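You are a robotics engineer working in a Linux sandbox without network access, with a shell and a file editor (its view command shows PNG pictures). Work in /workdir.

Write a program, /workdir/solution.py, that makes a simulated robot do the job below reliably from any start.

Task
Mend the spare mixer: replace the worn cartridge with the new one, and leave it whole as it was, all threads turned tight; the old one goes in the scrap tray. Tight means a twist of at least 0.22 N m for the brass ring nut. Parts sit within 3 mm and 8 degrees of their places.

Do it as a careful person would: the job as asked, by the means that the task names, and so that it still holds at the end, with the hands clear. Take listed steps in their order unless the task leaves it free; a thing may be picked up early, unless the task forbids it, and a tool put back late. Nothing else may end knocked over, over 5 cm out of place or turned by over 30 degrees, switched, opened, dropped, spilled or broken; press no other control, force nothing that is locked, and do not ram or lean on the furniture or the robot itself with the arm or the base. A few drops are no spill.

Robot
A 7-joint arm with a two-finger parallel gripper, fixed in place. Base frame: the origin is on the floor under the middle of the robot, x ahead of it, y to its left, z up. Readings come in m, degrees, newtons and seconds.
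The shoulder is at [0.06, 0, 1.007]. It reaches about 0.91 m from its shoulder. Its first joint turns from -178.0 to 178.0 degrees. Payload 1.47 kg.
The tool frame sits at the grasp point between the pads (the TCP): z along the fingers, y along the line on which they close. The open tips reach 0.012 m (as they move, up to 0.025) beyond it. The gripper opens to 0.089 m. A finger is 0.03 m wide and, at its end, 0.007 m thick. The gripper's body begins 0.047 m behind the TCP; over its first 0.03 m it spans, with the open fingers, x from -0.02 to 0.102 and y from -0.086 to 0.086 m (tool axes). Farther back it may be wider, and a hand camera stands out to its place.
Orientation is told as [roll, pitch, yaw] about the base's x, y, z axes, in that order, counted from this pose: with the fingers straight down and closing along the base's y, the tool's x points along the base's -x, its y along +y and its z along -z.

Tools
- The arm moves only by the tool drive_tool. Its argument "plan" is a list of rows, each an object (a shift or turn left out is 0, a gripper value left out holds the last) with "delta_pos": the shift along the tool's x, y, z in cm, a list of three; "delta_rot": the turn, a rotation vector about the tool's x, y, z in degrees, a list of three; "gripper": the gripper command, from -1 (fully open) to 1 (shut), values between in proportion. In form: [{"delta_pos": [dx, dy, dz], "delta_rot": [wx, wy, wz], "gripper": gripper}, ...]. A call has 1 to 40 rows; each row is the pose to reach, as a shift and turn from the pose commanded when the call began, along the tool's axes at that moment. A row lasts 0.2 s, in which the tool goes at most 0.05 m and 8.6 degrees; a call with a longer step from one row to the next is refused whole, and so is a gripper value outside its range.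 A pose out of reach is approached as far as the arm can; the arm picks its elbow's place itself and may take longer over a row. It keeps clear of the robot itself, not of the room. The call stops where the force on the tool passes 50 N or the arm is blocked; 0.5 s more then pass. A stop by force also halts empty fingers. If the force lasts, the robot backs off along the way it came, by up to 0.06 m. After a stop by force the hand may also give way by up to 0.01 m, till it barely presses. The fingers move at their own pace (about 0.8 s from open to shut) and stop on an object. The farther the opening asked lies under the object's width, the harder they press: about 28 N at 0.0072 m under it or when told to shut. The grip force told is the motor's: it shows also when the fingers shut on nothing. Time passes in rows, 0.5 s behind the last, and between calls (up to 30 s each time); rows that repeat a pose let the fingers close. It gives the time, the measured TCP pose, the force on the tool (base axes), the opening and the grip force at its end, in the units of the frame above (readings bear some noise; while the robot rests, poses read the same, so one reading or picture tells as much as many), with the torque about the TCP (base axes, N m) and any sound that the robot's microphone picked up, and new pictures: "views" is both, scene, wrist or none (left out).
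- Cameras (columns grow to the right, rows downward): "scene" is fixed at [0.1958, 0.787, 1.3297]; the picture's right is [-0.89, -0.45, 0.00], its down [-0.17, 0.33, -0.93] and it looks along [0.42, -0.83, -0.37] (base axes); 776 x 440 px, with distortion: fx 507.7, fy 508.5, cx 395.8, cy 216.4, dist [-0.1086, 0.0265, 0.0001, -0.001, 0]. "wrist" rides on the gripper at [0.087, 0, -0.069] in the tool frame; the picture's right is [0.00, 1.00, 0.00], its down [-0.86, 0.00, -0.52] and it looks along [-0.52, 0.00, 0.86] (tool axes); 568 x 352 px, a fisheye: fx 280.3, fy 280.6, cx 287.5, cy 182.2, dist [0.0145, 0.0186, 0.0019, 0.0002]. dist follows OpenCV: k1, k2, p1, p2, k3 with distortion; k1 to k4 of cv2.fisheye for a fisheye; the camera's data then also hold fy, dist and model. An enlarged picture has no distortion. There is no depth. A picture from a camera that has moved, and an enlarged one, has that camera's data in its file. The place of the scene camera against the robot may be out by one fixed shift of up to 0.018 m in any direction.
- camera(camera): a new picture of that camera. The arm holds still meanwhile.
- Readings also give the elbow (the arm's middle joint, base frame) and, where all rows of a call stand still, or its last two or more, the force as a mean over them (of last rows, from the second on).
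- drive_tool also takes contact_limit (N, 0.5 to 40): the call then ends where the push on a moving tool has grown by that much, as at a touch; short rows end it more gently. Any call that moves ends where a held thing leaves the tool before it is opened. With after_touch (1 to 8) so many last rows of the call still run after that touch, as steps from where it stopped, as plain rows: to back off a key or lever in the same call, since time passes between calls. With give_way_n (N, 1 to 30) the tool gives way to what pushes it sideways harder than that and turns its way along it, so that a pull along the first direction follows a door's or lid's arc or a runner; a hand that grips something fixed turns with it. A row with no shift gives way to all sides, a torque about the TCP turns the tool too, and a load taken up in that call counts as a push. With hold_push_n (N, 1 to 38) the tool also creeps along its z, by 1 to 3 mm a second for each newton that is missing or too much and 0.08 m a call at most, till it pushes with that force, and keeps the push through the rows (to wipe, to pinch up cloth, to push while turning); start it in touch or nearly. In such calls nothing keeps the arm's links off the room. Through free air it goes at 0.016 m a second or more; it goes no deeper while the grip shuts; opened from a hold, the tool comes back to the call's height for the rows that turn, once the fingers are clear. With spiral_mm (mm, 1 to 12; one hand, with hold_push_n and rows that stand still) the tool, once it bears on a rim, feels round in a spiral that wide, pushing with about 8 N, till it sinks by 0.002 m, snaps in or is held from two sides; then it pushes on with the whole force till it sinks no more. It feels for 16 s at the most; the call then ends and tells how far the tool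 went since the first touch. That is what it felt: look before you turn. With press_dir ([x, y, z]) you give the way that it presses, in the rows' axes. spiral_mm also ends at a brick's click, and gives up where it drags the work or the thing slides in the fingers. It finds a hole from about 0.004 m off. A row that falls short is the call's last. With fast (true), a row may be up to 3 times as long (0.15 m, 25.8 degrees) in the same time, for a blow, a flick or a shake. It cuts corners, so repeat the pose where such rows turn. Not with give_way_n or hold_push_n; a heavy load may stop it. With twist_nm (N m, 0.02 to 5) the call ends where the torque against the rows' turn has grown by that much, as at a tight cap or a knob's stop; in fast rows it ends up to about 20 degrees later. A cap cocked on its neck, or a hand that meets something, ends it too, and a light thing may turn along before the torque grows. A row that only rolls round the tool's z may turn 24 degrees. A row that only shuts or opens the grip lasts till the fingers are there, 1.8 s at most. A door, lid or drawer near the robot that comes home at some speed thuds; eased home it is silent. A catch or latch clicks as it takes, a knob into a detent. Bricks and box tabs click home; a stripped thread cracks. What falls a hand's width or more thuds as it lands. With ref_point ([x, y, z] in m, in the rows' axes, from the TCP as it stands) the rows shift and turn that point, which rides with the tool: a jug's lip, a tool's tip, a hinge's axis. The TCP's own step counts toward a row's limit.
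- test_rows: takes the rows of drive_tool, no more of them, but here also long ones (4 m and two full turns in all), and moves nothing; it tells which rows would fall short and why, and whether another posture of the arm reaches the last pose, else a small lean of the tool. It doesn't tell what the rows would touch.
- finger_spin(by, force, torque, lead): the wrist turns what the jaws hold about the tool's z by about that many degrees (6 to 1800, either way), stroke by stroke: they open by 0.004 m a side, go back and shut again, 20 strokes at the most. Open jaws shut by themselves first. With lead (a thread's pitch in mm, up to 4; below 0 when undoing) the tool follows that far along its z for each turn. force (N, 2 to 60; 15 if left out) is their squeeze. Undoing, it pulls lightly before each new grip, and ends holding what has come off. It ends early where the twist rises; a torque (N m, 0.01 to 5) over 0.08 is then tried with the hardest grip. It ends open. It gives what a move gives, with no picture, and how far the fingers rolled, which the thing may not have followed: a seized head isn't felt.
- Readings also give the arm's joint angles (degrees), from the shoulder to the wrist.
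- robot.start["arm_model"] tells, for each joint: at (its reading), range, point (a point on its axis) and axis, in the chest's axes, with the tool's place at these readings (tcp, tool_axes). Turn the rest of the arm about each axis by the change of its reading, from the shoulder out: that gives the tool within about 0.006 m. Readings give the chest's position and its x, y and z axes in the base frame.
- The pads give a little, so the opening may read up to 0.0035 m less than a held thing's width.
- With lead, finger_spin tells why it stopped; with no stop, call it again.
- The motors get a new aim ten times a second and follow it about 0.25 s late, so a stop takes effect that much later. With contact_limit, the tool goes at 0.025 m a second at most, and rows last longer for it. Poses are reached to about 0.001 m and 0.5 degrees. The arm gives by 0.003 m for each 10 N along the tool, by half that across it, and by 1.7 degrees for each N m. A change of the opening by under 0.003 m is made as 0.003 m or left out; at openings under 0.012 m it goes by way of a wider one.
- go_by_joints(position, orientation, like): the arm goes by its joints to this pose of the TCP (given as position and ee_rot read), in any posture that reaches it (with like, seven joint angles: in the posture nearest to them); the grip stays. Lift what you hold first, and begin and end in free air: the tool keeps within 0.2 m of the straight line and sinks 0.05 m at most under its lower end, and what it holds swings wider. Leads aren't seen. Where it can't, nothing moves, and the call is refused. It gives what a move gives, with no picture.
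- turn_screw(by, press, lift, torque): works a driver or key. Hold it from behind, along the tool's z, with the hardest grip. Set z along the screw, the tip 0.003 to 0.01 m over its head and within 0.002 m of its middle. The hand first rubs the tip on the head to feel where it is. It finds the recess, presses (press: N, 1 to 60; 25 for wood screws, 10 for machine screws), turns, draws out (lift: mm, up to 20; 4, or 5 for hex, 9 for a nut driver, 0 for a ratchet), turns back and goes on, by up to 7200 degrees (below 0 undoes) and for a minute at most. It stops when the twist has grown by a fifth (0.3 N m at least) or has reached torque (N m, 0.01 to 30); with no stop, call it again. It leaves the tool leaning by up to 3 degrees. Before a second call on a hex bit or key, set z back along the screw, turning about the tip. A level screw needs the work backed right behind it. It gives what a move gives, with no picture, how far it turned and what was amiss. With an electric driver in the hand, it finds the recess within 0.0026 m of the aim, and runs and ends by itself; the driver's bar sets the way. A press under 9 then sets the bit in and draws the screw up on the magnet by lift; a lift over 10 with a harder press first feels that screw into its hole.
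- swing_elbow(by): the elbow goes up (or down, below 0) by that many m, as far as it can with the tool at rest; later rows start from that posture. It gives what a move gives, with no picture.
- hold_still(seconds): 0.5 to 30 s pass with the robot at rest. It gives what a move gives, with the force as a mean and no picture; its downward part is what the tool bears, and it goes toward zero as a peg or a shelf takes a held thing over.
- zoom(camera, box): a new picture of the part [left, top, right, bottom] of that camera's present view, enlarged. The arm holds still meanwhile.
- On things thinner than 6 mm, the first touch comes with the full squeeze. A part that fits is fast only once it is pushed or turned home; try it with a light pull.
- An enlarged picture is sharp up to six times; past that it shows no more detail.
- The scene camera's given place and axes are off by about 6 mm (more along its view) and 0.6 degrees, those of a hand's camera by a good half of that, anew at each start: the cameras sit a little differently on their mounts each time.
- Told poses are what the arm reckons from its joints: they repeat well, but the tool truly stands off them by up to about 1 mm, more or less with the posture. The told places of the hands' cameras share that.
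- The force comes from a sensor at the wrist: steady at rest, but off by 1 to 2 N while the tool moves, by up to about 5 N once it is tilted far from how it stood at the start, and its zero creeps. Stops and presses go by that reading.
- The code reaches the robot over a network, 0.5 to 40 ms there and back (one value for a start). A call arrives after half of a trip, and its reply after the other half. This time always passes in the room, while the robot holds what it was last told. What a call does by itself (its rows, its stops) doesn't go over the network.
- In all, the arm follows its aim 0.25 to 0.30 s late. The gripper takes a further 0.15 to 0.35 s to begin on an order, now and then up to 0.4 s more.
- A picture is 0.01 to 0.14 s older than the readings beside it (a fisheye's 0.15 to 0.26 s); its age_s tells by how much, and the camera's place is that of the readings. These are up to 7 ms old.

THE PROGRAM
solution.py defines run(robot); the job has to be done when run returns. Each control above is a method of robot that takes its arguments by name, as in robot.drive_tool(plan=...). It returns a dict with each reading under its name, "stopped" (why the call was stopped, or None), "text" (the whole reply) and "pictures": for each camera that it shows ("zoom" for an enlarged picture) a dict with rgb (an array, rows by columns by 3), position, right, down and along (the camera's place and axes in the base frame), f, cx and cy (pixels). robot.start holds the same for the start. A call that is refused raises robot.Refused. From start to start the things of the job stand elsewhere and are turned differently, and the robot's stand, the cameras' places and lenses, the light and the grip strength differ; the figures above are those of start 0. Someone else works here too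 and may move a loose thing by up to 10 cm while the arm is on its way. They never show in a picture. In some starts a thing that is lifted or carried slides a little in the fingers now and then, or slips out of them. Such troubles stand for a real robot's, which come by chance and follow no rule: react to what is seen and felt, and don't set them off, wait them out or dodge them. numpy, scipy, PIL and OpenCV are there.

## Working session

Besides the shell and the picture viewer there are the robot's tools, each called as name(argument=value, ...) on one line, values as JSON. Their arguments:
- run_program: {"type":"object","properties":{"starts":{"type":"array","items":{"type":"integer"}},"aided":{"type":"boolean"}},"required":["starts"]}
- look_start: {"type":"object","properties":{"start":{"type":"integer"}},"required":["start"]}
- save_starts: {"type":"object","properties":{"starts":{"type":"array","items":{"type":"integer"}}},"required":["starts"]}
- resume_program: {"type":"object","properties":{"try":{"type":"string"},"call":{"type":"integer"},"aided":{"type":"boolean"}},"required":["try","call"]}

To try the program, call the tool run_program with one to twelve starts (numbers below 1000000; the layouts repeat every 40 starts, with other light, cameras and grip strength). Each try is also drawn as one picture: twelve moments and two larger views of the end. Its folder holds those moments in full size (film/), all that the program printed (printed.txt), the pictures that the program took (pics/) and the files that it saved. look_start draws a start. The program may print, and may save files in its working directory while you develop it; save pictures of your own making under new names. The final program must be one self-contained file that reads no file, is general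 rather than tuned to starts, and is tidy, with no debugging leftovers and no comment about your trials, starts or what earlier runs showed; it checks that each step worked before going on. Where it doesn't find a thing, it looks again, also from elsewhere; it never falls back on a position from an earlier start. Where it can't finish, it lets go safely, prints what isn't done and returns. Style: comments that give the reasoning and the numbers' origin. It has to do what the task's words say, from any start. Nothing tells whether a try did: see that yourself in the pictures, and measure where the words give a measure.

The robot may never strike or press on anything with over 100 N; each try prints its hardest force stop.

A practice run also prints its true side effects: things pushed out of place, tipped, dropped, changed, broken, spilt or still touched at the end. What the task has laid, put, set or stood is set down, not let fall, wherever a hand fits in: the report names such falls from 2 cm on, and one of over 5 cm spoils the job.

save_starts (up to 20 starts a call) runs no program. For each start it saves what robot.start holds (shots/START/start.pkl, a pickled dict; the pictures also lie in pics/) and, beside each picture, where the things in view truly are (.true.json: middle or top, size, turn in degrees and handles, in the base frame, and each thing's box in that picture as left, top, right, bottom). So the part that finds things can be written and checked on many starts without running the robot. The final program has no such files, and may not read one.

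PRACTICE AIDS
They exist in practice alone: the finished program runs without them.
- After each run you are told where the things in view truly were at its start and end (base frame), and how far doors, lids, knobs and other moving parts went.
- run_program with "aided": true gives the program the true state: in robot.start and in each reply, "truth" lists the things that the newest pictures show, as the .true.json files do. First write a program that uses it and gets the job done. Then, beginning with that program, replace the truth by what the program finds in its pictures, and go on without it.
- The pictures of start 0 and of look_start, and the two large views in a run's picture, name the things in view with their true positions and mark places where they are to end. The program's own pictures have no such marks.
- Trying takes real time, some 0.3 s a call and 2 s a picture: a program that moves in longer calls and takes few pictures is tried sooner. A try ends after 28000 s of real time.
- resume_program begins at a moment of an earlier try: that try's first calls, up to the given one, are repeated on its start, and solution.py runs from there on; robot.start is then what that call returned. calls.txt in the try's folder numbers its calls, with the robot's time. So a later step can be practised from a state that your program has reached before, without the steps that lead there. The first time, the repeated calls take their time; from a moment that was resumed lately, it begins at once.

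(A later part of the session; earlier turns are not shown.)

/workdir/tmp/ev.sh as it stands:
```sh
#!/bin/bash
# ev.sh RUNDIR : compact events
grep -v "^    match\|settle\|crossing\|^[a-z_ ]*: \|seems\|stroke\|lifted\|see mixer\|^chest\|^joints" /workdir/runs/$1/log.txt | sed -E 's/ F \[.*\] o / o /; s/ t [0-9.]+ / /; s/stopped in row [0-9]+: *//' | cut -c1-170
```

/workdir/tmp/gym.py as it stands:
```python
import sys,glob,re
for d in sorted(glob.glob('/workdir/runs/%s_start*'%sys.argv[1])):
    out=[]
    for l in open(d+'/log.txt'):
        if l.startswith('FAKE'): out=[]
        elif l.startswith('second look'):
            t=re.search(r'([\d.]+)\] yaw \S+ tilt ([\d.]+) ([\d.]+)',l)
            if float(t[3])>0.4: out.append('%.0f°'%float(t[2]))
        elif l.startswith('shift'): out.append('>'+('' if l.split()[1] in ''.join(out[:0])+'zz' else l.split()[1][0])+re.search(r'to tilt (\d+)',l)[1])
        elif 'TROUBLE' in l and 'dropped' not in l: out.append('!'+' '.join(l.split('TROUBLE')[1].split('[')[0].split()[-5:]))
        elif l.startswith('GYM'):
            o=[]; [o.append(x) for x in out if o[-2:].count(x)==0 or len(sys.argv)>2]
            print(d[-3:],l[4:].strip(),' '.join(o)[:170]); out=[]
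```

run_program(starts=[116,118,119,120])

```text
start 116: the program ran to its end; ended at 1567 s after 741 calls; force stops 0; side effects: none; picture: runs/044_start116/film.png
truly, at the start (base frame, m): spare mixer middle [0.635, 0.012, 0.928], turned -77.0 degrees; new cartridge middle [0.512, 0.054, 0.897], turned -177.0 degrees; chrome dome middle [0.623, 0.065, 0.994], turned -77.0 degrees; mixer lever middle [0.631, 0.032, 1.032], turned -77.0 degrees; mixer scrap top [0.64, 0.25, 0.869], turned -90.0 degrees
truly, at the end (base frame, m): spare mixer middle [0.635, 0.012, 0.928], turned -77.0 degrees; new cartridge middle [0.512, 0.054, 0.897], turned -177.0 degrees; brass ring nut middle [0.537, 0.189, 0.88], turned 92.0 degrees; chrome dome middle [0.599, -0.272, 0.889], turned -74.0 degrees; mixer lever middle [0.599, -0.171, 0.878], turned -4.0 degrees; worn cartridge middle [0.643, 0.249, 0.901], turned 61.0 degrees; mixer scrap top [0.642, 0.25, 0.869], turned -89.0 degrees; water bottle middle [0.83, -0.14, 0.971], turned -90.0 degrees; water bottle cap middle [0.83, -0.14, 1.075], turned -90.0 degrees; measuring jug middle [0.88, -0.31, 0.937], turned -90.0 degrees; kitchen scale tare button middle [0.964, -0.185, 0.884], slid to -0.0 (shut 0.0, open 0.002); scrap tray middle [0.642, 0.25, 0.876], turned -89.0 degrees
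truly, parts that move: kettle switch turns from 0 (shut) to 14 (open) degrees: 0 at the start, 0 to 0 on the way, 0 at the end; kettle lid turns from 0 (shut) to 82 (open) degrees: -0 at the start, -0 to -0 on the way, -0 at the end; kitchen scale tare button slides from 0 (shut) to 2 (open) mm: -0 at the start, -0 to -0 on the way, -0 at the end; store cupboard door turns from 0 (shut) to 100 (open) degrees: 0 at the start, 0 to 0 on the way, 0 at the end

start 118: the program ran to its end; ended at 1991 s after 917 calls; force stops 0; side effects: none; picture: runs/044_start118/film.png
truly, at the start (base frame, m): spare mixer middle [0.62, -0.038, 0.928], turned -89.0 degrees; new cartridge middle [0.529, 0.141, 0.897], turned 175.0 degrees; chrome dome middle [0.618, 0.016, 0.994], turned -89.0 degrees; mixer lever middle [0.619, -0.018, 1.032], turned -89.0 degrees; mixer scrap top [0.628, 0.176, 0.869], turned 162.0 degrees
truly, at the end (base frame, m): spare mixer middle [0.62, -0.038, 0.928], turned -89.0 degrees; new cartridge middle [0.533, -0.16, 0.897], turned 66.0 degrees; brass ring nut middle [0.579, -0.355, 0.88], turned -79.0 degrees; chrome dome middle [0.536, 0.254, 0.889], turned -68.0 degrees; mixer lever middle [0.599, -0.249, 0.878], turned 150.0 degrees; worn cartridge middle [0.628, 0.178, 0.901], turned -160.0 degrees; mixer scrap top [0.628, 0.176, 0.869], turned 162.0 degrees; water bottle middle [0.83, -0.14, 0.971], turned -90.0 degrees; measuring jug middle [0.88, -0.31, 0.937], turned -90.0 degrees; fork middle [0.815, -0.448, 0.876], turned -6.0 degrees; kitchen scale tare button middle [0.964, -0.185, 0.884], slid to -0.0 (shut 0.0, open 0.002); saucer middle [1.028, -0.322, 0.881], turned -69.0 degrees; saucer middle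 [1.028, -0.322, 0.875], turned -113.0 degrees; kitchen scale middle [1.05, -0.13, 0.874], turned -90.0 degrees; scrap tray middle [0.628, 0.176, 0.876], turned 162.0 degrees
truly, parts that move: kettle switch turns from 0 (shut) to 14 (open) degrees: 0 at the start, 0 to 0 on the way, 0 at the end; kettle lid turns from 0 (shut) to 82 (open) degrees: -0 at the start, -0 to -0 on the way, -0 at the end; kitchen scale tare button slides from 0 (shut) to 2 (open) mm: -0 at the start, -0 to -0 on the way, -0 at the end; store cupboard door turns from 0 (shut) to 100 (open) degrees: 0 at the start, 0 to 0 on the way, 0 at the end; dishwasher program dial turns from 0 (shut) to 240 (open) degrees: 0 at the start, 0 to 0 on the way, 0 at the end

start 119: the program ran to its end; ended at 1412 s after 688 calls; force stops 0; side effects: mixer nut was dropped, not set down; mixer lever was dropped, not set down; picture: runs/044_start119/film.png
truly, at the start (base frame, m): spare mixer middle [0.643, 0.007, 0.928], turned -103.0 degrees; new cartridge middle [0.594, 0.23, 0.897], turned 63.0 degrees; chrome dome middle [0.655, 0.06, 0.994], turned -103.0 degrees; mixer lever middle [0.647, 0.028, 1.032], turned -103.0 degrees; mixer scrap top [0.692, 0.207, 0.869], turned 112.0 degrees
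truly, at the end (base frame, m): 
truly, parts that move: kettle switch turns from 0 (shut) to 14 (open) degrees: 0 at the start, 0 to 0 on the way, 0 at the end; kettle lid turns from 0 (shut) to 82 (open) degrees: -0 at the start, -0 to -0 on the way, -0 at the end; dishwasher power button slides from 0 (shut) to 2 (open) mm: -0 at the start, -0 to -0 on the way, -0 at the end; dishwasher program dial turns from 0 (shut) to 240 (open) degrees: 0 at the start, 0 to 0 on the way, 0 at the end; kitchen scale tare button slides from 0 (shut) to 2 (open) mm: -0 at the start, -0 to -0 on the way, -0 at the end; dishwasher start button slides from 0 (shut) to 2 (open) mm: -0 at the start, -0 to -0 on the way, -0 at the end; dishwasher door turns from 0 (shut) to 88 (open) degrees: -0 at the start, -0 to -0 on the way, -0 at the end; store cupboard door turns from 0 (shut) to 100 (open) degrees: 0 at the start, 0 to 0 on the way, 0 at the end

start 120: the program ran to its end; ended at 1265 s after 624 calls; force stops 0; side effects: none; picture: runs/044_start120/film.png
truly, at the start (base frame, m): spare mixer middle [0.628, 0.064, 0.928], turned -145.0 degrees; new cartridge middle [0.543, 0.258, 0.897], turned 66.0 degrees; chrome dome middle [0.672, 0.095, 0.994], turned -145.0 degrees; mixer lever middle [0.644, 0.076, 1.032], turned -145.0 degrees; mixer scrap top [0.639, 0.318, 0.869], turned -32.0 degrees
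truly, at the end (base frame, m): spare mixer middle [0.628, 0.064, 0.928], turned -145.0 degrees; new cartridge middle [0.614, 0.169, 0.879], turned -86.0 degrees; brass ring nut middle [0.658, -0.326, 0.88], turned 37.0 degrees; chrome dome middle [0.641, -0.209, 0.889], turned 151.0 degrees; mixer lever middle [0.639, -0.102, 0.878], turned -154.0 degrees; worn cartridge middle [0.638, 0.32, 0.901], turned -160.0 degrees; mixer scrap top [0.639, 0.318, 0.869], turned -32.0 degrees; scrap tray middle [0.639, 0.318, 0.876], turned -32.0 degrees; milk pan lid middle [0.87, 0.326, 0.957], turned -90.0 degrees; milk pan middle [0.87, 0.26, 0.904], turned -90.0 degrees; water bottle middle [0.88, -0.09, 0.971], turned -90.0 degrees; water bottle cap middle [0.88, -0.09, 1.075], turned -90.0 degrees; kettle switch middle [0.978, 0.182, 0.903], turned to 0.0 degrees (shut 0.0, open 14.0)
truly, parts that move: kettle switch turns from 0 (shut) to 14 (open) degrees: 0 at the start, 0 to 0 on the way, 0 at the end; kettle lid turns from 0 (shut) to 82 (open) degrees: -0 at the start, -0 to -0 on the way, -0 at the end; kitchen scale tare button slides from 0 (shut) to 2 (open) mm: -0 at the start, -0 to -0 on the way, -0 at the end; store cupboard door turns from 0 (shut) to 100 (open) degrees: 0 at the start, 0 to 0 on the way, 0 at the end
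```

```bash
cd /workdir && python tmp/gym.py 044
```

```text
116 0 lever ok 75 1°
116 1 lever ok 0 >l0
116 2 ring nut ok 194 180° >r90 90° >r0
116 3 lever ok 0 >l0
116 4 lever ok 0 >l0
116 5 lever ok 0 >l0
116 6 dome ok 664 180° >d90 !to be seen t 1035.9 !to be seen t 1239.3 90° >d0
116 7 dome ok 105 88° >d0
116 8 lever ok 0 >l0
116 9 lever ok 0 >l0
118 0 new cartridge ok 105 89° >n0
118 1 lever ok 0 >l0
118 2 dome ok 25 0°
118 3 dome ok 143 90° >d90 >d0
118 4 new cartridge ok 106 90° >n0
118 5 dome ok 198 180° >d90 90° >d0
118 6 lever ok 29 1°
118 7 lever ok 0 >l0
118 8 new cartridge ok 196 89° >n90 >n0
118 9 lever stuck at finding the lever 645 178° >l180 179° >l90 90° !left the fingers t 1599.6 176° >l90 !on 42 mm t 1704.5 179° >l180
119 0 ring nut ok 171 90° >r90 >r0
119 1 lever ok 74 0°
119 2 new cartridge ok 318 90° >r0 >n90 90° >n0
119 3 dome ok 26 0°
119 4 lever ok 26 >l0 !it left the fingers 0°
119 5 lever ok 0 >l0
119 6 ring nut ok 173 180° >r90 91° >r0
119 7 lever ok 0 >l0
119 8 lever ok 0 >l0
119 9 new cartridge ok 104 90° >n0
120 0 lever ok 126 18° >l0
120 1 ring nut ok 198 90° >r90 !left the fingers t 523.5 0°
120 2 new cartridge ok 24 0°
120 3 lever ok 0 >l0
120 4 new cartridge ok 190 90° >n90 >n0
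120 5 new cartridge stuck at finding the new cartridge 324 90° !the new cartridge t 1041.5 !the new cartridge t 1074.8 90° !the new cartridge t 1108.2 !the new cartridge t 1134.9 90° !the new cartridge t 1170.0 !the new cartridge
```

```bash
cd /workdir && tmp/ev.sh 044_start119 | grep "FAKE\|shift\|set down\|TROUBLE\|second" | cut -c1-140 | sed -n '4,60p'
```

```text
   set down worn cartridge, off by -0.1 [691.9, 206.7, 940.6] o 0.0092 28.1 J [8, 43, 18, 61, -13, 77, -86]
FAKE DROP ring nut [ 626. -177.  221.]
TROUBLE dropped
second look [784.9, 20.0, 889.7] yaw -147.6 tilt 89.9 0.61
shift ring nut [ 1. -0. 15.] 0.186 w 46 hand [792.1, 11.2, 903.2] yaw -50.4 tilt 165.0 to tilt 90 hand tilt 165
   set down ring nut, off by 0.3 [599.3, -373.5, 903.2] o 0.0455 27.2 J [-13, 44, -26, 70, 3, 69, 86]
second look [601.2, -361.7, 888.9] yaw -29.8 tilt 90.0 0.67
shift ring nut [ 1.  0. 24.] 0.27 w 46 hand [586.1, -387.5, 901.0] yaw -120.3 tilt 150.0 to tilt 0 hand tilt 120
   set down ring nut, off by 1.0 [548.0, 163.4, 896.9] o 0.0451 26.6 J [-13, 1, 30, 140, 146, 24, -157]
FAKE DROP lever [658. -93. 220.]
TROUBLE dropped
second look [666.7, -100.1, 866.2] yaw -83.1 tilt 0.3 0.68
FAKE DROP new cartridge [613. 175. 220.]
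TROUBLE dropped
second look [596.5, 137.5, 881.3] yaw 166.0 tilt 90.3 0.6
shift ring nut [ 0. -0. 16.] 0.275 w 46 hand [554.2, 171.3, 894.7] yaw -40.0 tilt 165.0 to tilt 0 hand tilt 165
   set down ring nut, off by -0.0 [554.0, -206.1, 895.2] o 0.0455 27.6 J [-11, 9, -11, 124, -6, 33, 23]
second look [596.5, 137.6, 881.1] yaw 164.8 tilt 90.2 0.61
shift new cartridge [ 5.  6. 32.] 0.128 w 64 hand [576.0, 110.3, 893.5] yaw -16.4 tilt 150.0 to tilt 90 hand tilt 178
   set down new cartridge, off by -0.4 [559.6, 163.0, 897.3] o 0.064 27.7 J [-15, 17, 35, 111, -10, 55, -85]
second look [534.3, 140.5, 880.5] yaw -71.5 tilt 89.5 0.54
shift new cartridge [ 2. -1. 32.] 0.186 w 64 hand [563.1, 154.3, 892.2] yaw 110.0 tilt 165.0 to tilt 90 hand tilt 177
   set down new cartridge, off by 0.4 [558.1, 167.3, 893.8] o 0.064 27.7 J [-14, 18, 36, 111, -16, 56, -89]
second look [523.3, 163.7, 880.7] yaw -62.0 tilt 90.0 0.56
shift new cartridge [ 2. -0. 32.] 0.255 w 30 hand [554.0, 181.1, 896.6] yaw 29.6 tilt 165.0 to tilt 0 hand tilt 105
   set down new cartridge, off by -1.0 [548.5, 182.5, 900.2] o 0.0332 28.1 J [40, 33, 8, 105, -70, 93, 141]
FAKE DROP dome [ 599. -272.  132.]
TROUBLE dropped
second look [614.8, -269.4, 866.0] yaw -6.4 tilt 0.2 0.71
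shift lever [65. -0. 23.] 0.221 w 14 hand [673.8, -164.9, 903.5] yaw -83.2 tilt 180.0 to tilt 0 hand tilt 180
TROUBLE it left the fingers
second look [666.2, -102.4, 866.2] yaw -83.1 tilt 0.0 0.68
shift lever [65.  0. 23.] 0.225 w 14 hand [673.6, -167.1, 903.5] yaw -83.2 tilt 180.0 to tilt 0 hand tilt 180
   set down lever, off by 0.1 [667.7, -182.7, 902.5] o 0.0161 27.7 J [-1, 38, -23, 77, 16, 68, 5]
FAKE DROP ring nut [ 558. -209.  199.]
TROUBLE dropped
second look [517.6, -260.0, 895.5] yaw -0.6 tilt 179.7 0.65
shift ring nut [-0.  0. 11.] 0.179 w 46 hand [512.3, -264.5, 896.3] yaw -139.9 tilt 150.0 to tilt 90 hand tilt 120
   set down ring nut, off by -1.4 [563.5, -361.2, 895.2] o 0.0455 27.3 J [-46, 27, -5, 108, 81, 58, -127]
second look [593.1, -349.8, 889.3] yaw -79.3 tilt 90.6 0.58
shift ring nut [ 1.  0. 23.] 0.268 w 46 hand [564.8, -359.8, 901.1] yaw -160.6 tilt 150.0 to tilt 0 hand tilt 119
   set down ring nut, off by -1.4 [587.0, -377.9, 895.2] o 0.0451 27.7 J [-40, 26, -7, 110, 98, 44, -127]
shift lever [65. -0. 23.] 0.227 w 14 hand [667.8, -183.0, 903.5] yaw -30.9 tilt 180.0 to tilt 0 hand tilt 180
   set down lever, off by 0.0 [668.3, -181.5, 903.0] o 0.0161 27.3 J [-10, 36, -10, 77, 7, 67, 9]
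shift lever [65.  0. 23.] 0.227 w 14 hand [668.2, -182.0, 903.5] yaw -30.2 tilt 180.0 to tilt 0 hand tilt 180
   set down lever, off by 0.6 [668.4, -182.6, 903.6] o 0.0161 27.5 J [-10, 36, -9, 78, 6, 67, 10]
FAKE DROP new cartridge [558. 168. 213.]
TROUBLE dropped
second look [569.1, 207.1, 880.5] yaw 176.8 tilt 89.5 0.59
shift new cartridge [ 4.  1. 32.] 0.267 w 30 hand [572.5, 246.2, 897.4] yaw 85.1 tilt 150.0 to tilt 0 hand tilt 121
   set down new cartridge, off by -0.1 [543.8, 179.7, 904.7] o 0.0297 27.9 J [32, 14, 9, 124, -74, 66, 133]
```

```bash
cd /workdir && grep "FAKE\|set down\|TROUBLE\|STEP find" runs/044_start119/log.txt | sed -E 's/ \[.*//' | cut -c1-60 | tr '\n' ';' | cut -c1-2400; echo; head -3 runs/044_start119/calls.txt; printf 'def run(robot):\n    robot.hold_still(seconds=1)\n' > solution.py
```

```text
STEP finding the things 0.0;   set down lever, off by 1.6 t 72.9;   set down dome, off by -0.2 t 102.3;   set down ring nut, off by 0.2 t 179.6;   set down worn cartridge, off by -0.1 t 220.9;FAKE DROP ring nut;TROUBLE dropped;STEP finding the ring nut 255.8;   set down ring nut, off by 0.3 t 367.1;STEP finding the ring nut 370.0;   set down ring nut, off by 1.0 t 423.9;FAKE DROP lever;TROUBLE dropped;STEP finding the lever 458.0;FAKE DROP new cartridge;TROUBLE dropped;STEP finding the new cartridge 561.0;   set down ring nut, off by -0.0 t 665.6;STEP finding the new cartridge 668.0;   set down new cartridge, off by -0.4 t 745.7;STEP finding the new cartridge 748.4;   set down new cartridge, off by 0.4 t 820.1;STEP finding the new cartridge 822.7;   set down new cartridge, off by -1.0 t 877.0;FAKE DROP dome;TROUBLE dropped;STEP finding the dome 906.0;TROUBLE it left the fingers;STEP finding the lever 956.6;   set down lever, off by 0.1 t 1013.5;FAKE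 DROP ring nut;TROUBLE dropped;STEP finding the ring nut 1043.3;   set down ring nut, off by -1.4 t 1155.6;STEP finding the ring nut 1158.1;   set down ring nut, off by -1.4 t 1213.7;   set down lever, off by 0.0 t 1243.6;   set down lever, off by 0.6 t 1272.2;FAKE DROP new cartridge;TROUBLE dropped;STEP finding the new cartridge 1308.3;   set down new cartridge, off by -0.1 t 1409.5;

1 3.2 s go_by_joints
2 4.3 s hold_still
3 4.3 s camera
```

```bash
cd /workdir && for t in 258 460 1046; do awk -v t=$t '$2>t{print; exit}' runs/044_start119/calls.txt; done
```

```text
150 259.0 s drive_tool
243 463.0 s drive_tool
508 1047.7 s drive_tool
```

resume_program(try="044_start119", call=243)

```text
start 119: the program ran to its end; ended at 464 s after 1 calls; force stops 0; side effects: none; picture: runs/045_start119/film.png
truly, at the start (base frame, m): spare mixer middle [0.643, 0.007, 0.928], turned -103.0 degrees; new cartridge middle [0.594, 0.23, 0.897], turned 63.0 degrees; chrome dome middle [0.655, 0.06, 0.994], turned -103.0 degrees; mixer lever middle [0.647, 0.028, 1.032], turned -103.0 degrees; mixer scrap top [0.692, 0.207, 0.869], turned 112.0 degrees
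truly, at the end (base frame, m): spare mixer middle [0.643, 0.007, 0.928], turned -103.0 degrees; new cartridge middle [0.594, 0.23, 0.897], turned 63.0 degrees; brass ring nut middle [0.561, 0.171, 0.88], turned -80.0 degrees; chrome dome middle [0.599, -0.272, 0.889], turned -89.0 degrees; mixer lever middle [0.67, -0.133, 0.878], turned -83.0 degrees; worn cartridge middle [0.693, 0.205, 0.901], turned 20.0 degrees; mixer scrap top [0.692, 0.207, 0.869], turned 112.0 degrees; water bottle cap middle [0.88, -0.14, 1.075], turned -90.0 degrees; water bottle middle [0.88, -0.14, 0.971], turned -90.0 degrees; scrap tray middle [0.692, 0.207, 0.876], turned 112.0 degrees; measuring jug middle [0.93, -0.31, 0.937], turned -90.0 degrees; dishwasher power button middle [0.527, -0.331, 0.741], slid to -0.0 (shut 0.0, open 0.002); kettle switch middle [0.978, 0.132, 0.903], turned to 0.0 degrees (shut 0.0, open 14.0); milk pan middle [0.87, 0.21, 0.904], turned -90.0 degrees; milk pan lid middle [0.87, 0.276, 0.957], turned -90.0 degrees; dishwasher program dial middle [0.518, -0.39, 0.747], turned to 0.0 degrees (shut 0.0, open 240.0)
truly, parts that move: kettle switch turns from 0 (shut) to 14 (open) degrees: 0 at the start, 0 to 0 on the way, 0 at the end; kettle lid turns from 0 (shut) to 82 (open) degrees: -0 at the start, -0 to -0 on the way, -0 at the end; dishwasher power button slides from 0 (shut) to 2 (open) mm: -0 at the start, -0 to -0 on the way, -0 at the end; dishwasher program dial turns from 0 (shut) to 240 (open) degrees: 0 at the start, 0 to 0 on the way, 0 at the end; dishwasher start button slides from 0 (shut) to 2 (open) mm: -0 at the start, -0 to -0 on the way, -0 at the end; dishwasher door turns from 0 (shut) to 88 (open) degrees: -0 at the start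, -0 to -0 on the way, -0 at the end; store cupboard door turns from 0 (shut) to 100 (open) degrees: 0 at the start, 0 to 0 on the way, 0 at the end
```

resume_program(try="044_start119", call=508)

```text
start 119: the program ran to its end; ended at 1045 s after 1 calls; force stops 0; side effects: none; picture: runs/046_start119/film.png
truly, at the start (base frame, m): spare mixer middle [0.643, 0.007, 0.928], turned -103.0 degrees; new cartridge middle [0.594, 0.23, 0.897], turned 63.0 degrees; chrome dome middle [0.655, 0.06, 0.994], turned -103.0 degrees; mixer lever middle [0.647, 0.028, 1.032], turned -103.0 degrees; mixer scrap top [0.692, 0.207, 0.869], turned 112.0 degrees
truly, at the end (base frame, m): spare mixer middle [0.643, 0.007, 0.928], turned -103.0 degrees; new cartridge middle [0.561, 0.162, 0.927], turned -90.0 degrees; brass ring nut middle [0.559, 0.17, 0.88], turned -87.0 degrees; chrome dome middle [0.603, -0.266, 0.889], turned -91.0 degrees; mixer lever middle [0.67, -0.133, 0.878], turned -83.0 degrees; worn cartridge middle [0.693, 0.205, 0.901], turned 20.0 degrees; mixer scrap top [0.692, 0.207, 0.869], turned 112.0 degrees; dishwasher power button middle [0.527, -0.331, 0.741], slid to -0.0 (shut 0.0, open 0.002); dishwasher program dial middle [0.518, -0.39, 0.747], turned to 0.0 degrees (shut 0.0, open 240.0); water bottle middle [0.88, -0.14, 0.971], turned -90.0 degrees; water bottle cap middle [0.88, -0.14, 1.075], turned -90.0 degrees; measuring jug middle [0.93, -0.31, 0.937], turned -90.0 degrees; fork middle [0.865, -0.448, 0.876], turned -6.0 degrees
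truly, parts that move: dishwasher power button slides from 0 (shut) to 2 (open) mm: -0 at the start, -0 to -0 on the way, -0 at the end; kettle switch turns from 0 (shut) to 14 (open) degrees: 0 at the start, 0 to 0 on the way, 0 at the end; dishwasher program dial turns from 0 (shut) to 240 (open) degrees: 0 at the start, 0 to 0 on the way, 0 at the end; kettle lid turns from 0 (shut) to 82 (open) degrees: -0 at the start, -0 to -0 on the way, -0 at the end; store cupboard door turns from 0 (shut) to 100 (open) degrees: 0 at the start, 0 to 0 on the way, 0 at the end; dishwasher start button slides from 0 (shut) to 2 (open) mm: -0 at the start, -0 to -0 on the way, -0 at the end
```

View /workdir/runs/044_start119/film.png

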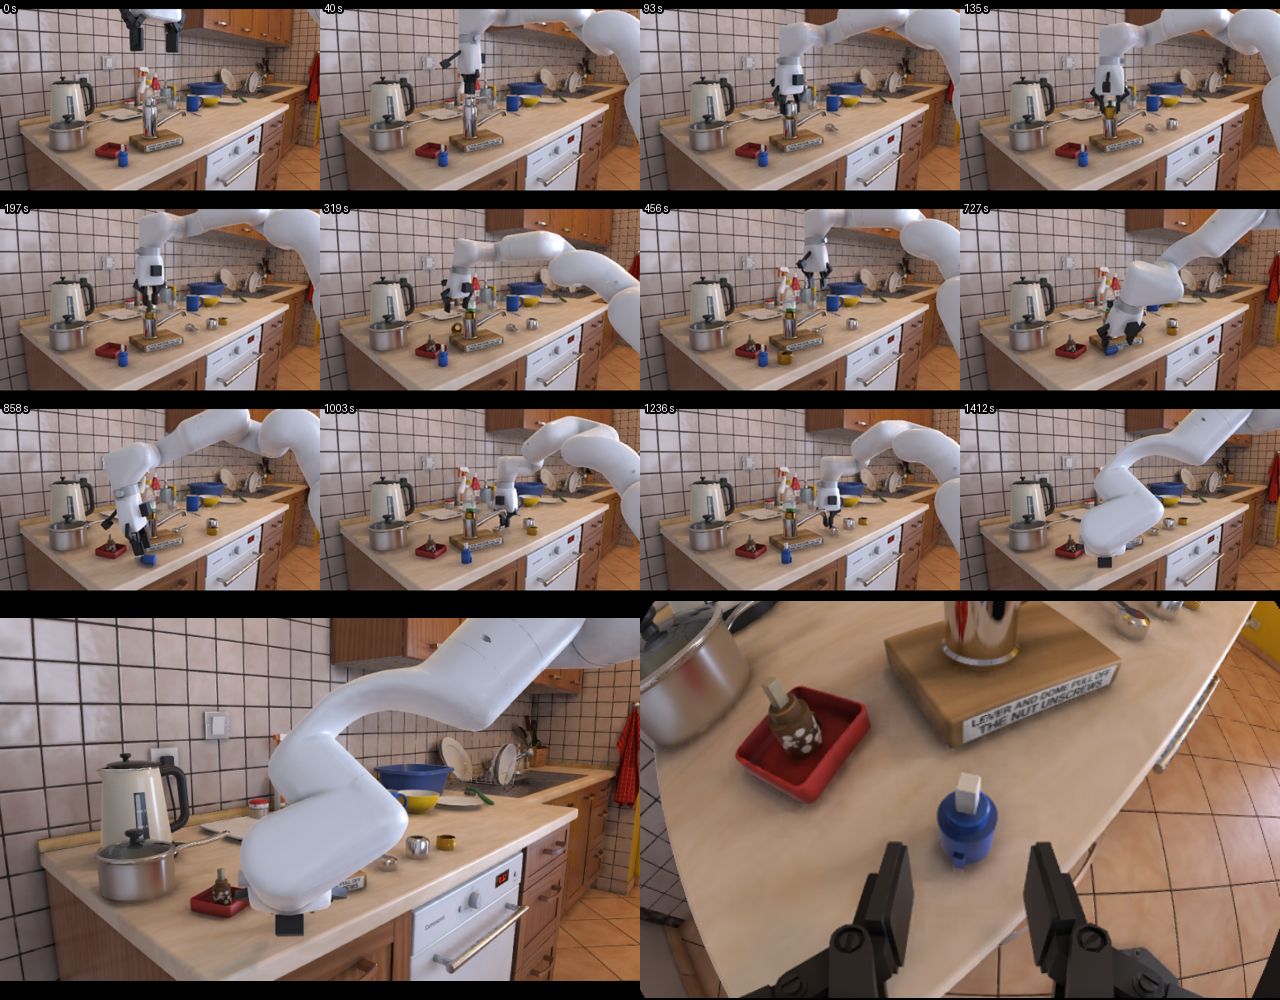

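```bash
cd /workdir && tmp/ev.sh 044_start118 | awk '/GYM 8/{f=1} f' | grep "FAKE\|shift\|set down\|TROUBLE\|second\|grip" | cut -c1-150 | head -24; echo; tmp/ev.sh 044_start116 | awk '/GYM 5/{f=1} /GYM 6/{f=0} f' | grep -v "True\|STEP" | cut -c1-120 | head -30 | tail -26; echo; tmp/ev.sh 044_start120 | awk '/GYM 4/{f=1} f' | grep "FAKE\|shift\|set down\|TROUBLE\|second" | cut -c1-150 | head -5
```

```text
   grip lever [616.5, -222.6, 893.6] o 0.0417 28.4   J [21, 44, -60, 89, 40, 70, 76]
FAKE DROP lever [ 616. -222.  184.]
TROUBLE dropped
second look [581.9, -168.0, 891.8] yaw 45.6 tilt 178.4 0.72
shift lever [-0. -0. -4.] 0.033 w 42 hand [581.8, -167.7, 909.1] yaw -140.0 tilt 179.1 to tilt 180 hand tilt 179
   grip lever [582.9, -168.0, 909.4] o 0.0417 27.7   J [1, 19, -21, 104, 7, 58, 117]
   set down lever, off by 0.4 [628.0, -267.6, 911.0] o 0.0412 26.3 J [-19, 35, -9, 77, 6, 70, 7]
second look [629.7, -268.4, 892.4] yaw 144.9 tilt 178.7 0.68
shift lever [-0. -2. -3.] 0.115 w 42 hand [622.8, -279.8, 902.1] yaw 62.3 tilt 120.0 to tilt 90 hand tilt 150
   grip lever [622.6, -279.8, 902.4] o 0.042 27.4   J [-54, 47, 14, 75, 48, 81, -122]
   set down lever, off by -0.9 [496.3, -249.1, 900.2] o 0.0417 27.9 J [-33, 14, -9, 114, 36, 63, 68]
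second look [501.5, -241.5, 887.9] yaw -38.6 tilt 90.1 0.58
shift lever [-0. -2. -0.] 0.184 w 42 hand [501.5, -241.5, 903.2] yaw 51.4 tilt 180.0 to tilt 90 hand tilt 179
   grip lever [501.5, -241.7, 903.1] o 0.042 27.9   J [-31, 10, 2, 116, 0, 54, -80]
   TROUBLE it left the fingers [513.8, -243.2, 997.2] o 0.0081 1.8 J [-30, 8, 2, 103, 0, 70, -63]
second look [516.2, -196.5, 892.3] yaw 4.0 tilt 176.3 0.68
shift lever [-0.  2. -3.] 0.133 w 42 hand [513.9, -209.5, 902.0] yaw 80.0 tilt 120.0 to tilt 90 hand tilt 153
   TROUBLE the fingers shut to 0 mm, not on 42 mm [513.7, -209.6, 902.1] o 0.0 22.4   J [-48, 35, 3, 91, 44, 95, -138]
second look [485.2, -260.5, 892.3] yaw 7.2 tilt 179.4 0.64
shift lever [-1. -0.  9.] 0.111 w 42 hand [481.2, -261.0, 896.0] yaw 7.1 tilt 165.0 to tilt 180 hand tilt 164
   grip lever [481.5, -261.0, 896.2] o 0.042 27.8   J [-16, 3, -20, 129, 19, 38, -56]
   set down lever, off by -0.1 [580.7, -283.4, 896.8] o 0.042 27.3 J [-24, 28, -13, 92, 25, 64, -107]
second look [582.9, -279.7, 892.5] yaw 59.5 tilt 179.2 0.68
shift lever [-0.  0.  4.] 0.111 w 42 hand [582.9, -279.8, 901.8] yaw -80.0 tilt 179.9 to tilt 180 hand tilt 179

TROUBLE dropped
recognise dome [ 641. -251.  865.] False [611.2, -242.6, 891.9] yaw 76.2 tilt 91.1 0.03
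changed [[713.0, -173.0]]
recognise dome [ 713. -173.  865.] False [709.9, -170.2, 910.9] yaw -0.6 tilt 179.9 0.68
second look [710.1, -170.3, 910.7] yaw -10.4 tilt 179.9 0.67
shift dome [-0.  0.  7.] 0.171 w 54 hand [708.4, -173.3, 915.3] yaw -120.0 tilt 165.0 to tilt 90 hand tilt 105
   grip dome [707.7, -173.3, 915.8] o 0.0541 28.0   J [-13, 42, -11, 68, 24, 70, 91]
   set down dome, off by 0.3 [572.6, -281.8, 896.4] o 0.0541 27.4 J [-52, 24, 5, 121, 99, 63, -144]
recognise dome [ 599. -272.  865.] False [591.2, -255.7, 893.7] yaw -77.4 tilt 94.9 0.28
changed [[599.0, -272.0], [851.0, -158.0], [635.0, -320.0]]
recognise dome [ 599. -272.  865.] False [601.3, -297.5, 889.9] yaw 170.7 tilt 90.8 0.29
recognise dome [ 851. -158.  865.] False [825.1, -138.1, 863.9] yaw -0.3 tilt 3.5 0.22
recognise dome [ 635. -320.  865.] False [624.1, -303.0, 893.5] yaw -45.0 tilt 85.7 0.19
recognise dome [581.  91. 893.] False None 0.0
recognise dome [649. 107. 893.] False None 0.0
recognise dome [594.  33. 893.] False [619.9, 4.5, 918.6] yaw -3.6 tilt 85.2 0.2
recognise dome [662.  48. 893.] False None 0.0
recognise dome [608. -26. 893.] False [623.5, -32.4, 919.0] yaw 1.2 tilt 87.4 0.21
recognise dome [676. -10. 893.] False [676.0, -18.8, 940.4] yaw 0.6 tilt 176.7 0.11
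recognise dome [639. 250. 869.] False [647.5, 259.5, 896.5] yaw -167.2 tilt 91.7 0.27
   TROUBLE the dome is not to be seen [639.9, 250.5, 1129.7] o 0.0889 0.0   J [21, 36, 5, 42, -4, 97, 121]
recognise dome [ 599. -272.  865.] False [601.1, -296.3, 890.9] yaw -126.5 tilt 88.3 0.24
changed [[599.0, -272.0], [635.0, -320.0]]
recognise dome [ 599. -272.  865.] False [592.6, -257.0, 893.2] yaw -57.5 tilt 93.9 0.24
recognise dome [ 635. -320.  865.] False [580.1, -294.1, 893.1] yaw 148.2 tilt 89.8 0.16
recognise dome [581.  91. 893.] False None 0.0

FAKE DROP new cartridge [626. 124. 220.]
TROUBLE dropped
second look [673.3, 97.4, 982.0] yaw 25.5 tilt 20.5 0.32
second look [645.6, 170.8, 880.7] yaw 95.9 tilt 90.2 0.56
   TROUBLE the fingers cannot get at the new cartridge [614.2, 167.0, 970.3] o 0.0888 0.1   J [-1, 22, 22, 89, -9, 71, -114]
```

```bash
cd /workdir && ls dev && wc -l dev/*.py && cat mk.sh
```

```text
10_arm.py
20_see.py
22_parts.py
24_map.py
30_eye.py
34_scene.py
36_look.py
40_job.py
dbg.py
e1.py
e2.py
e3.py
e4.py
e5.py
e6.py
e7.py
off.py
vlib.py
  277 dev/10_arm.py
  260 dev/20_see.py
   13 dev/22_parts.py
  105 dev/24_map.py
   36 dev/30_eye.py
  234 dev/34_scene.py
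  366 dev/36_look.py
  374 dev/40_job.py
   31 dev/dbg.py
   11 dev/e1.py
   21 dev/e2.py
    2 dev/e3.py
   13 dev/e4.py
   22 dev/e5.py
   20 dev/e6.py
   36 dev/e7.py
    4 dev/off.py
   19 dev/vlib.py
 1844 total
#!/bin/bash
# mk.sh [EXPERIMENT] : library + job + debug + experiment -> solution.py
cd /workdir; cat dev/[1-4][0-9]_*.py dev/dbg.py "$@" > solution.py; python -m pyflakes solution.py 2>/dev/null | head; python -m py_compile solution.py
```

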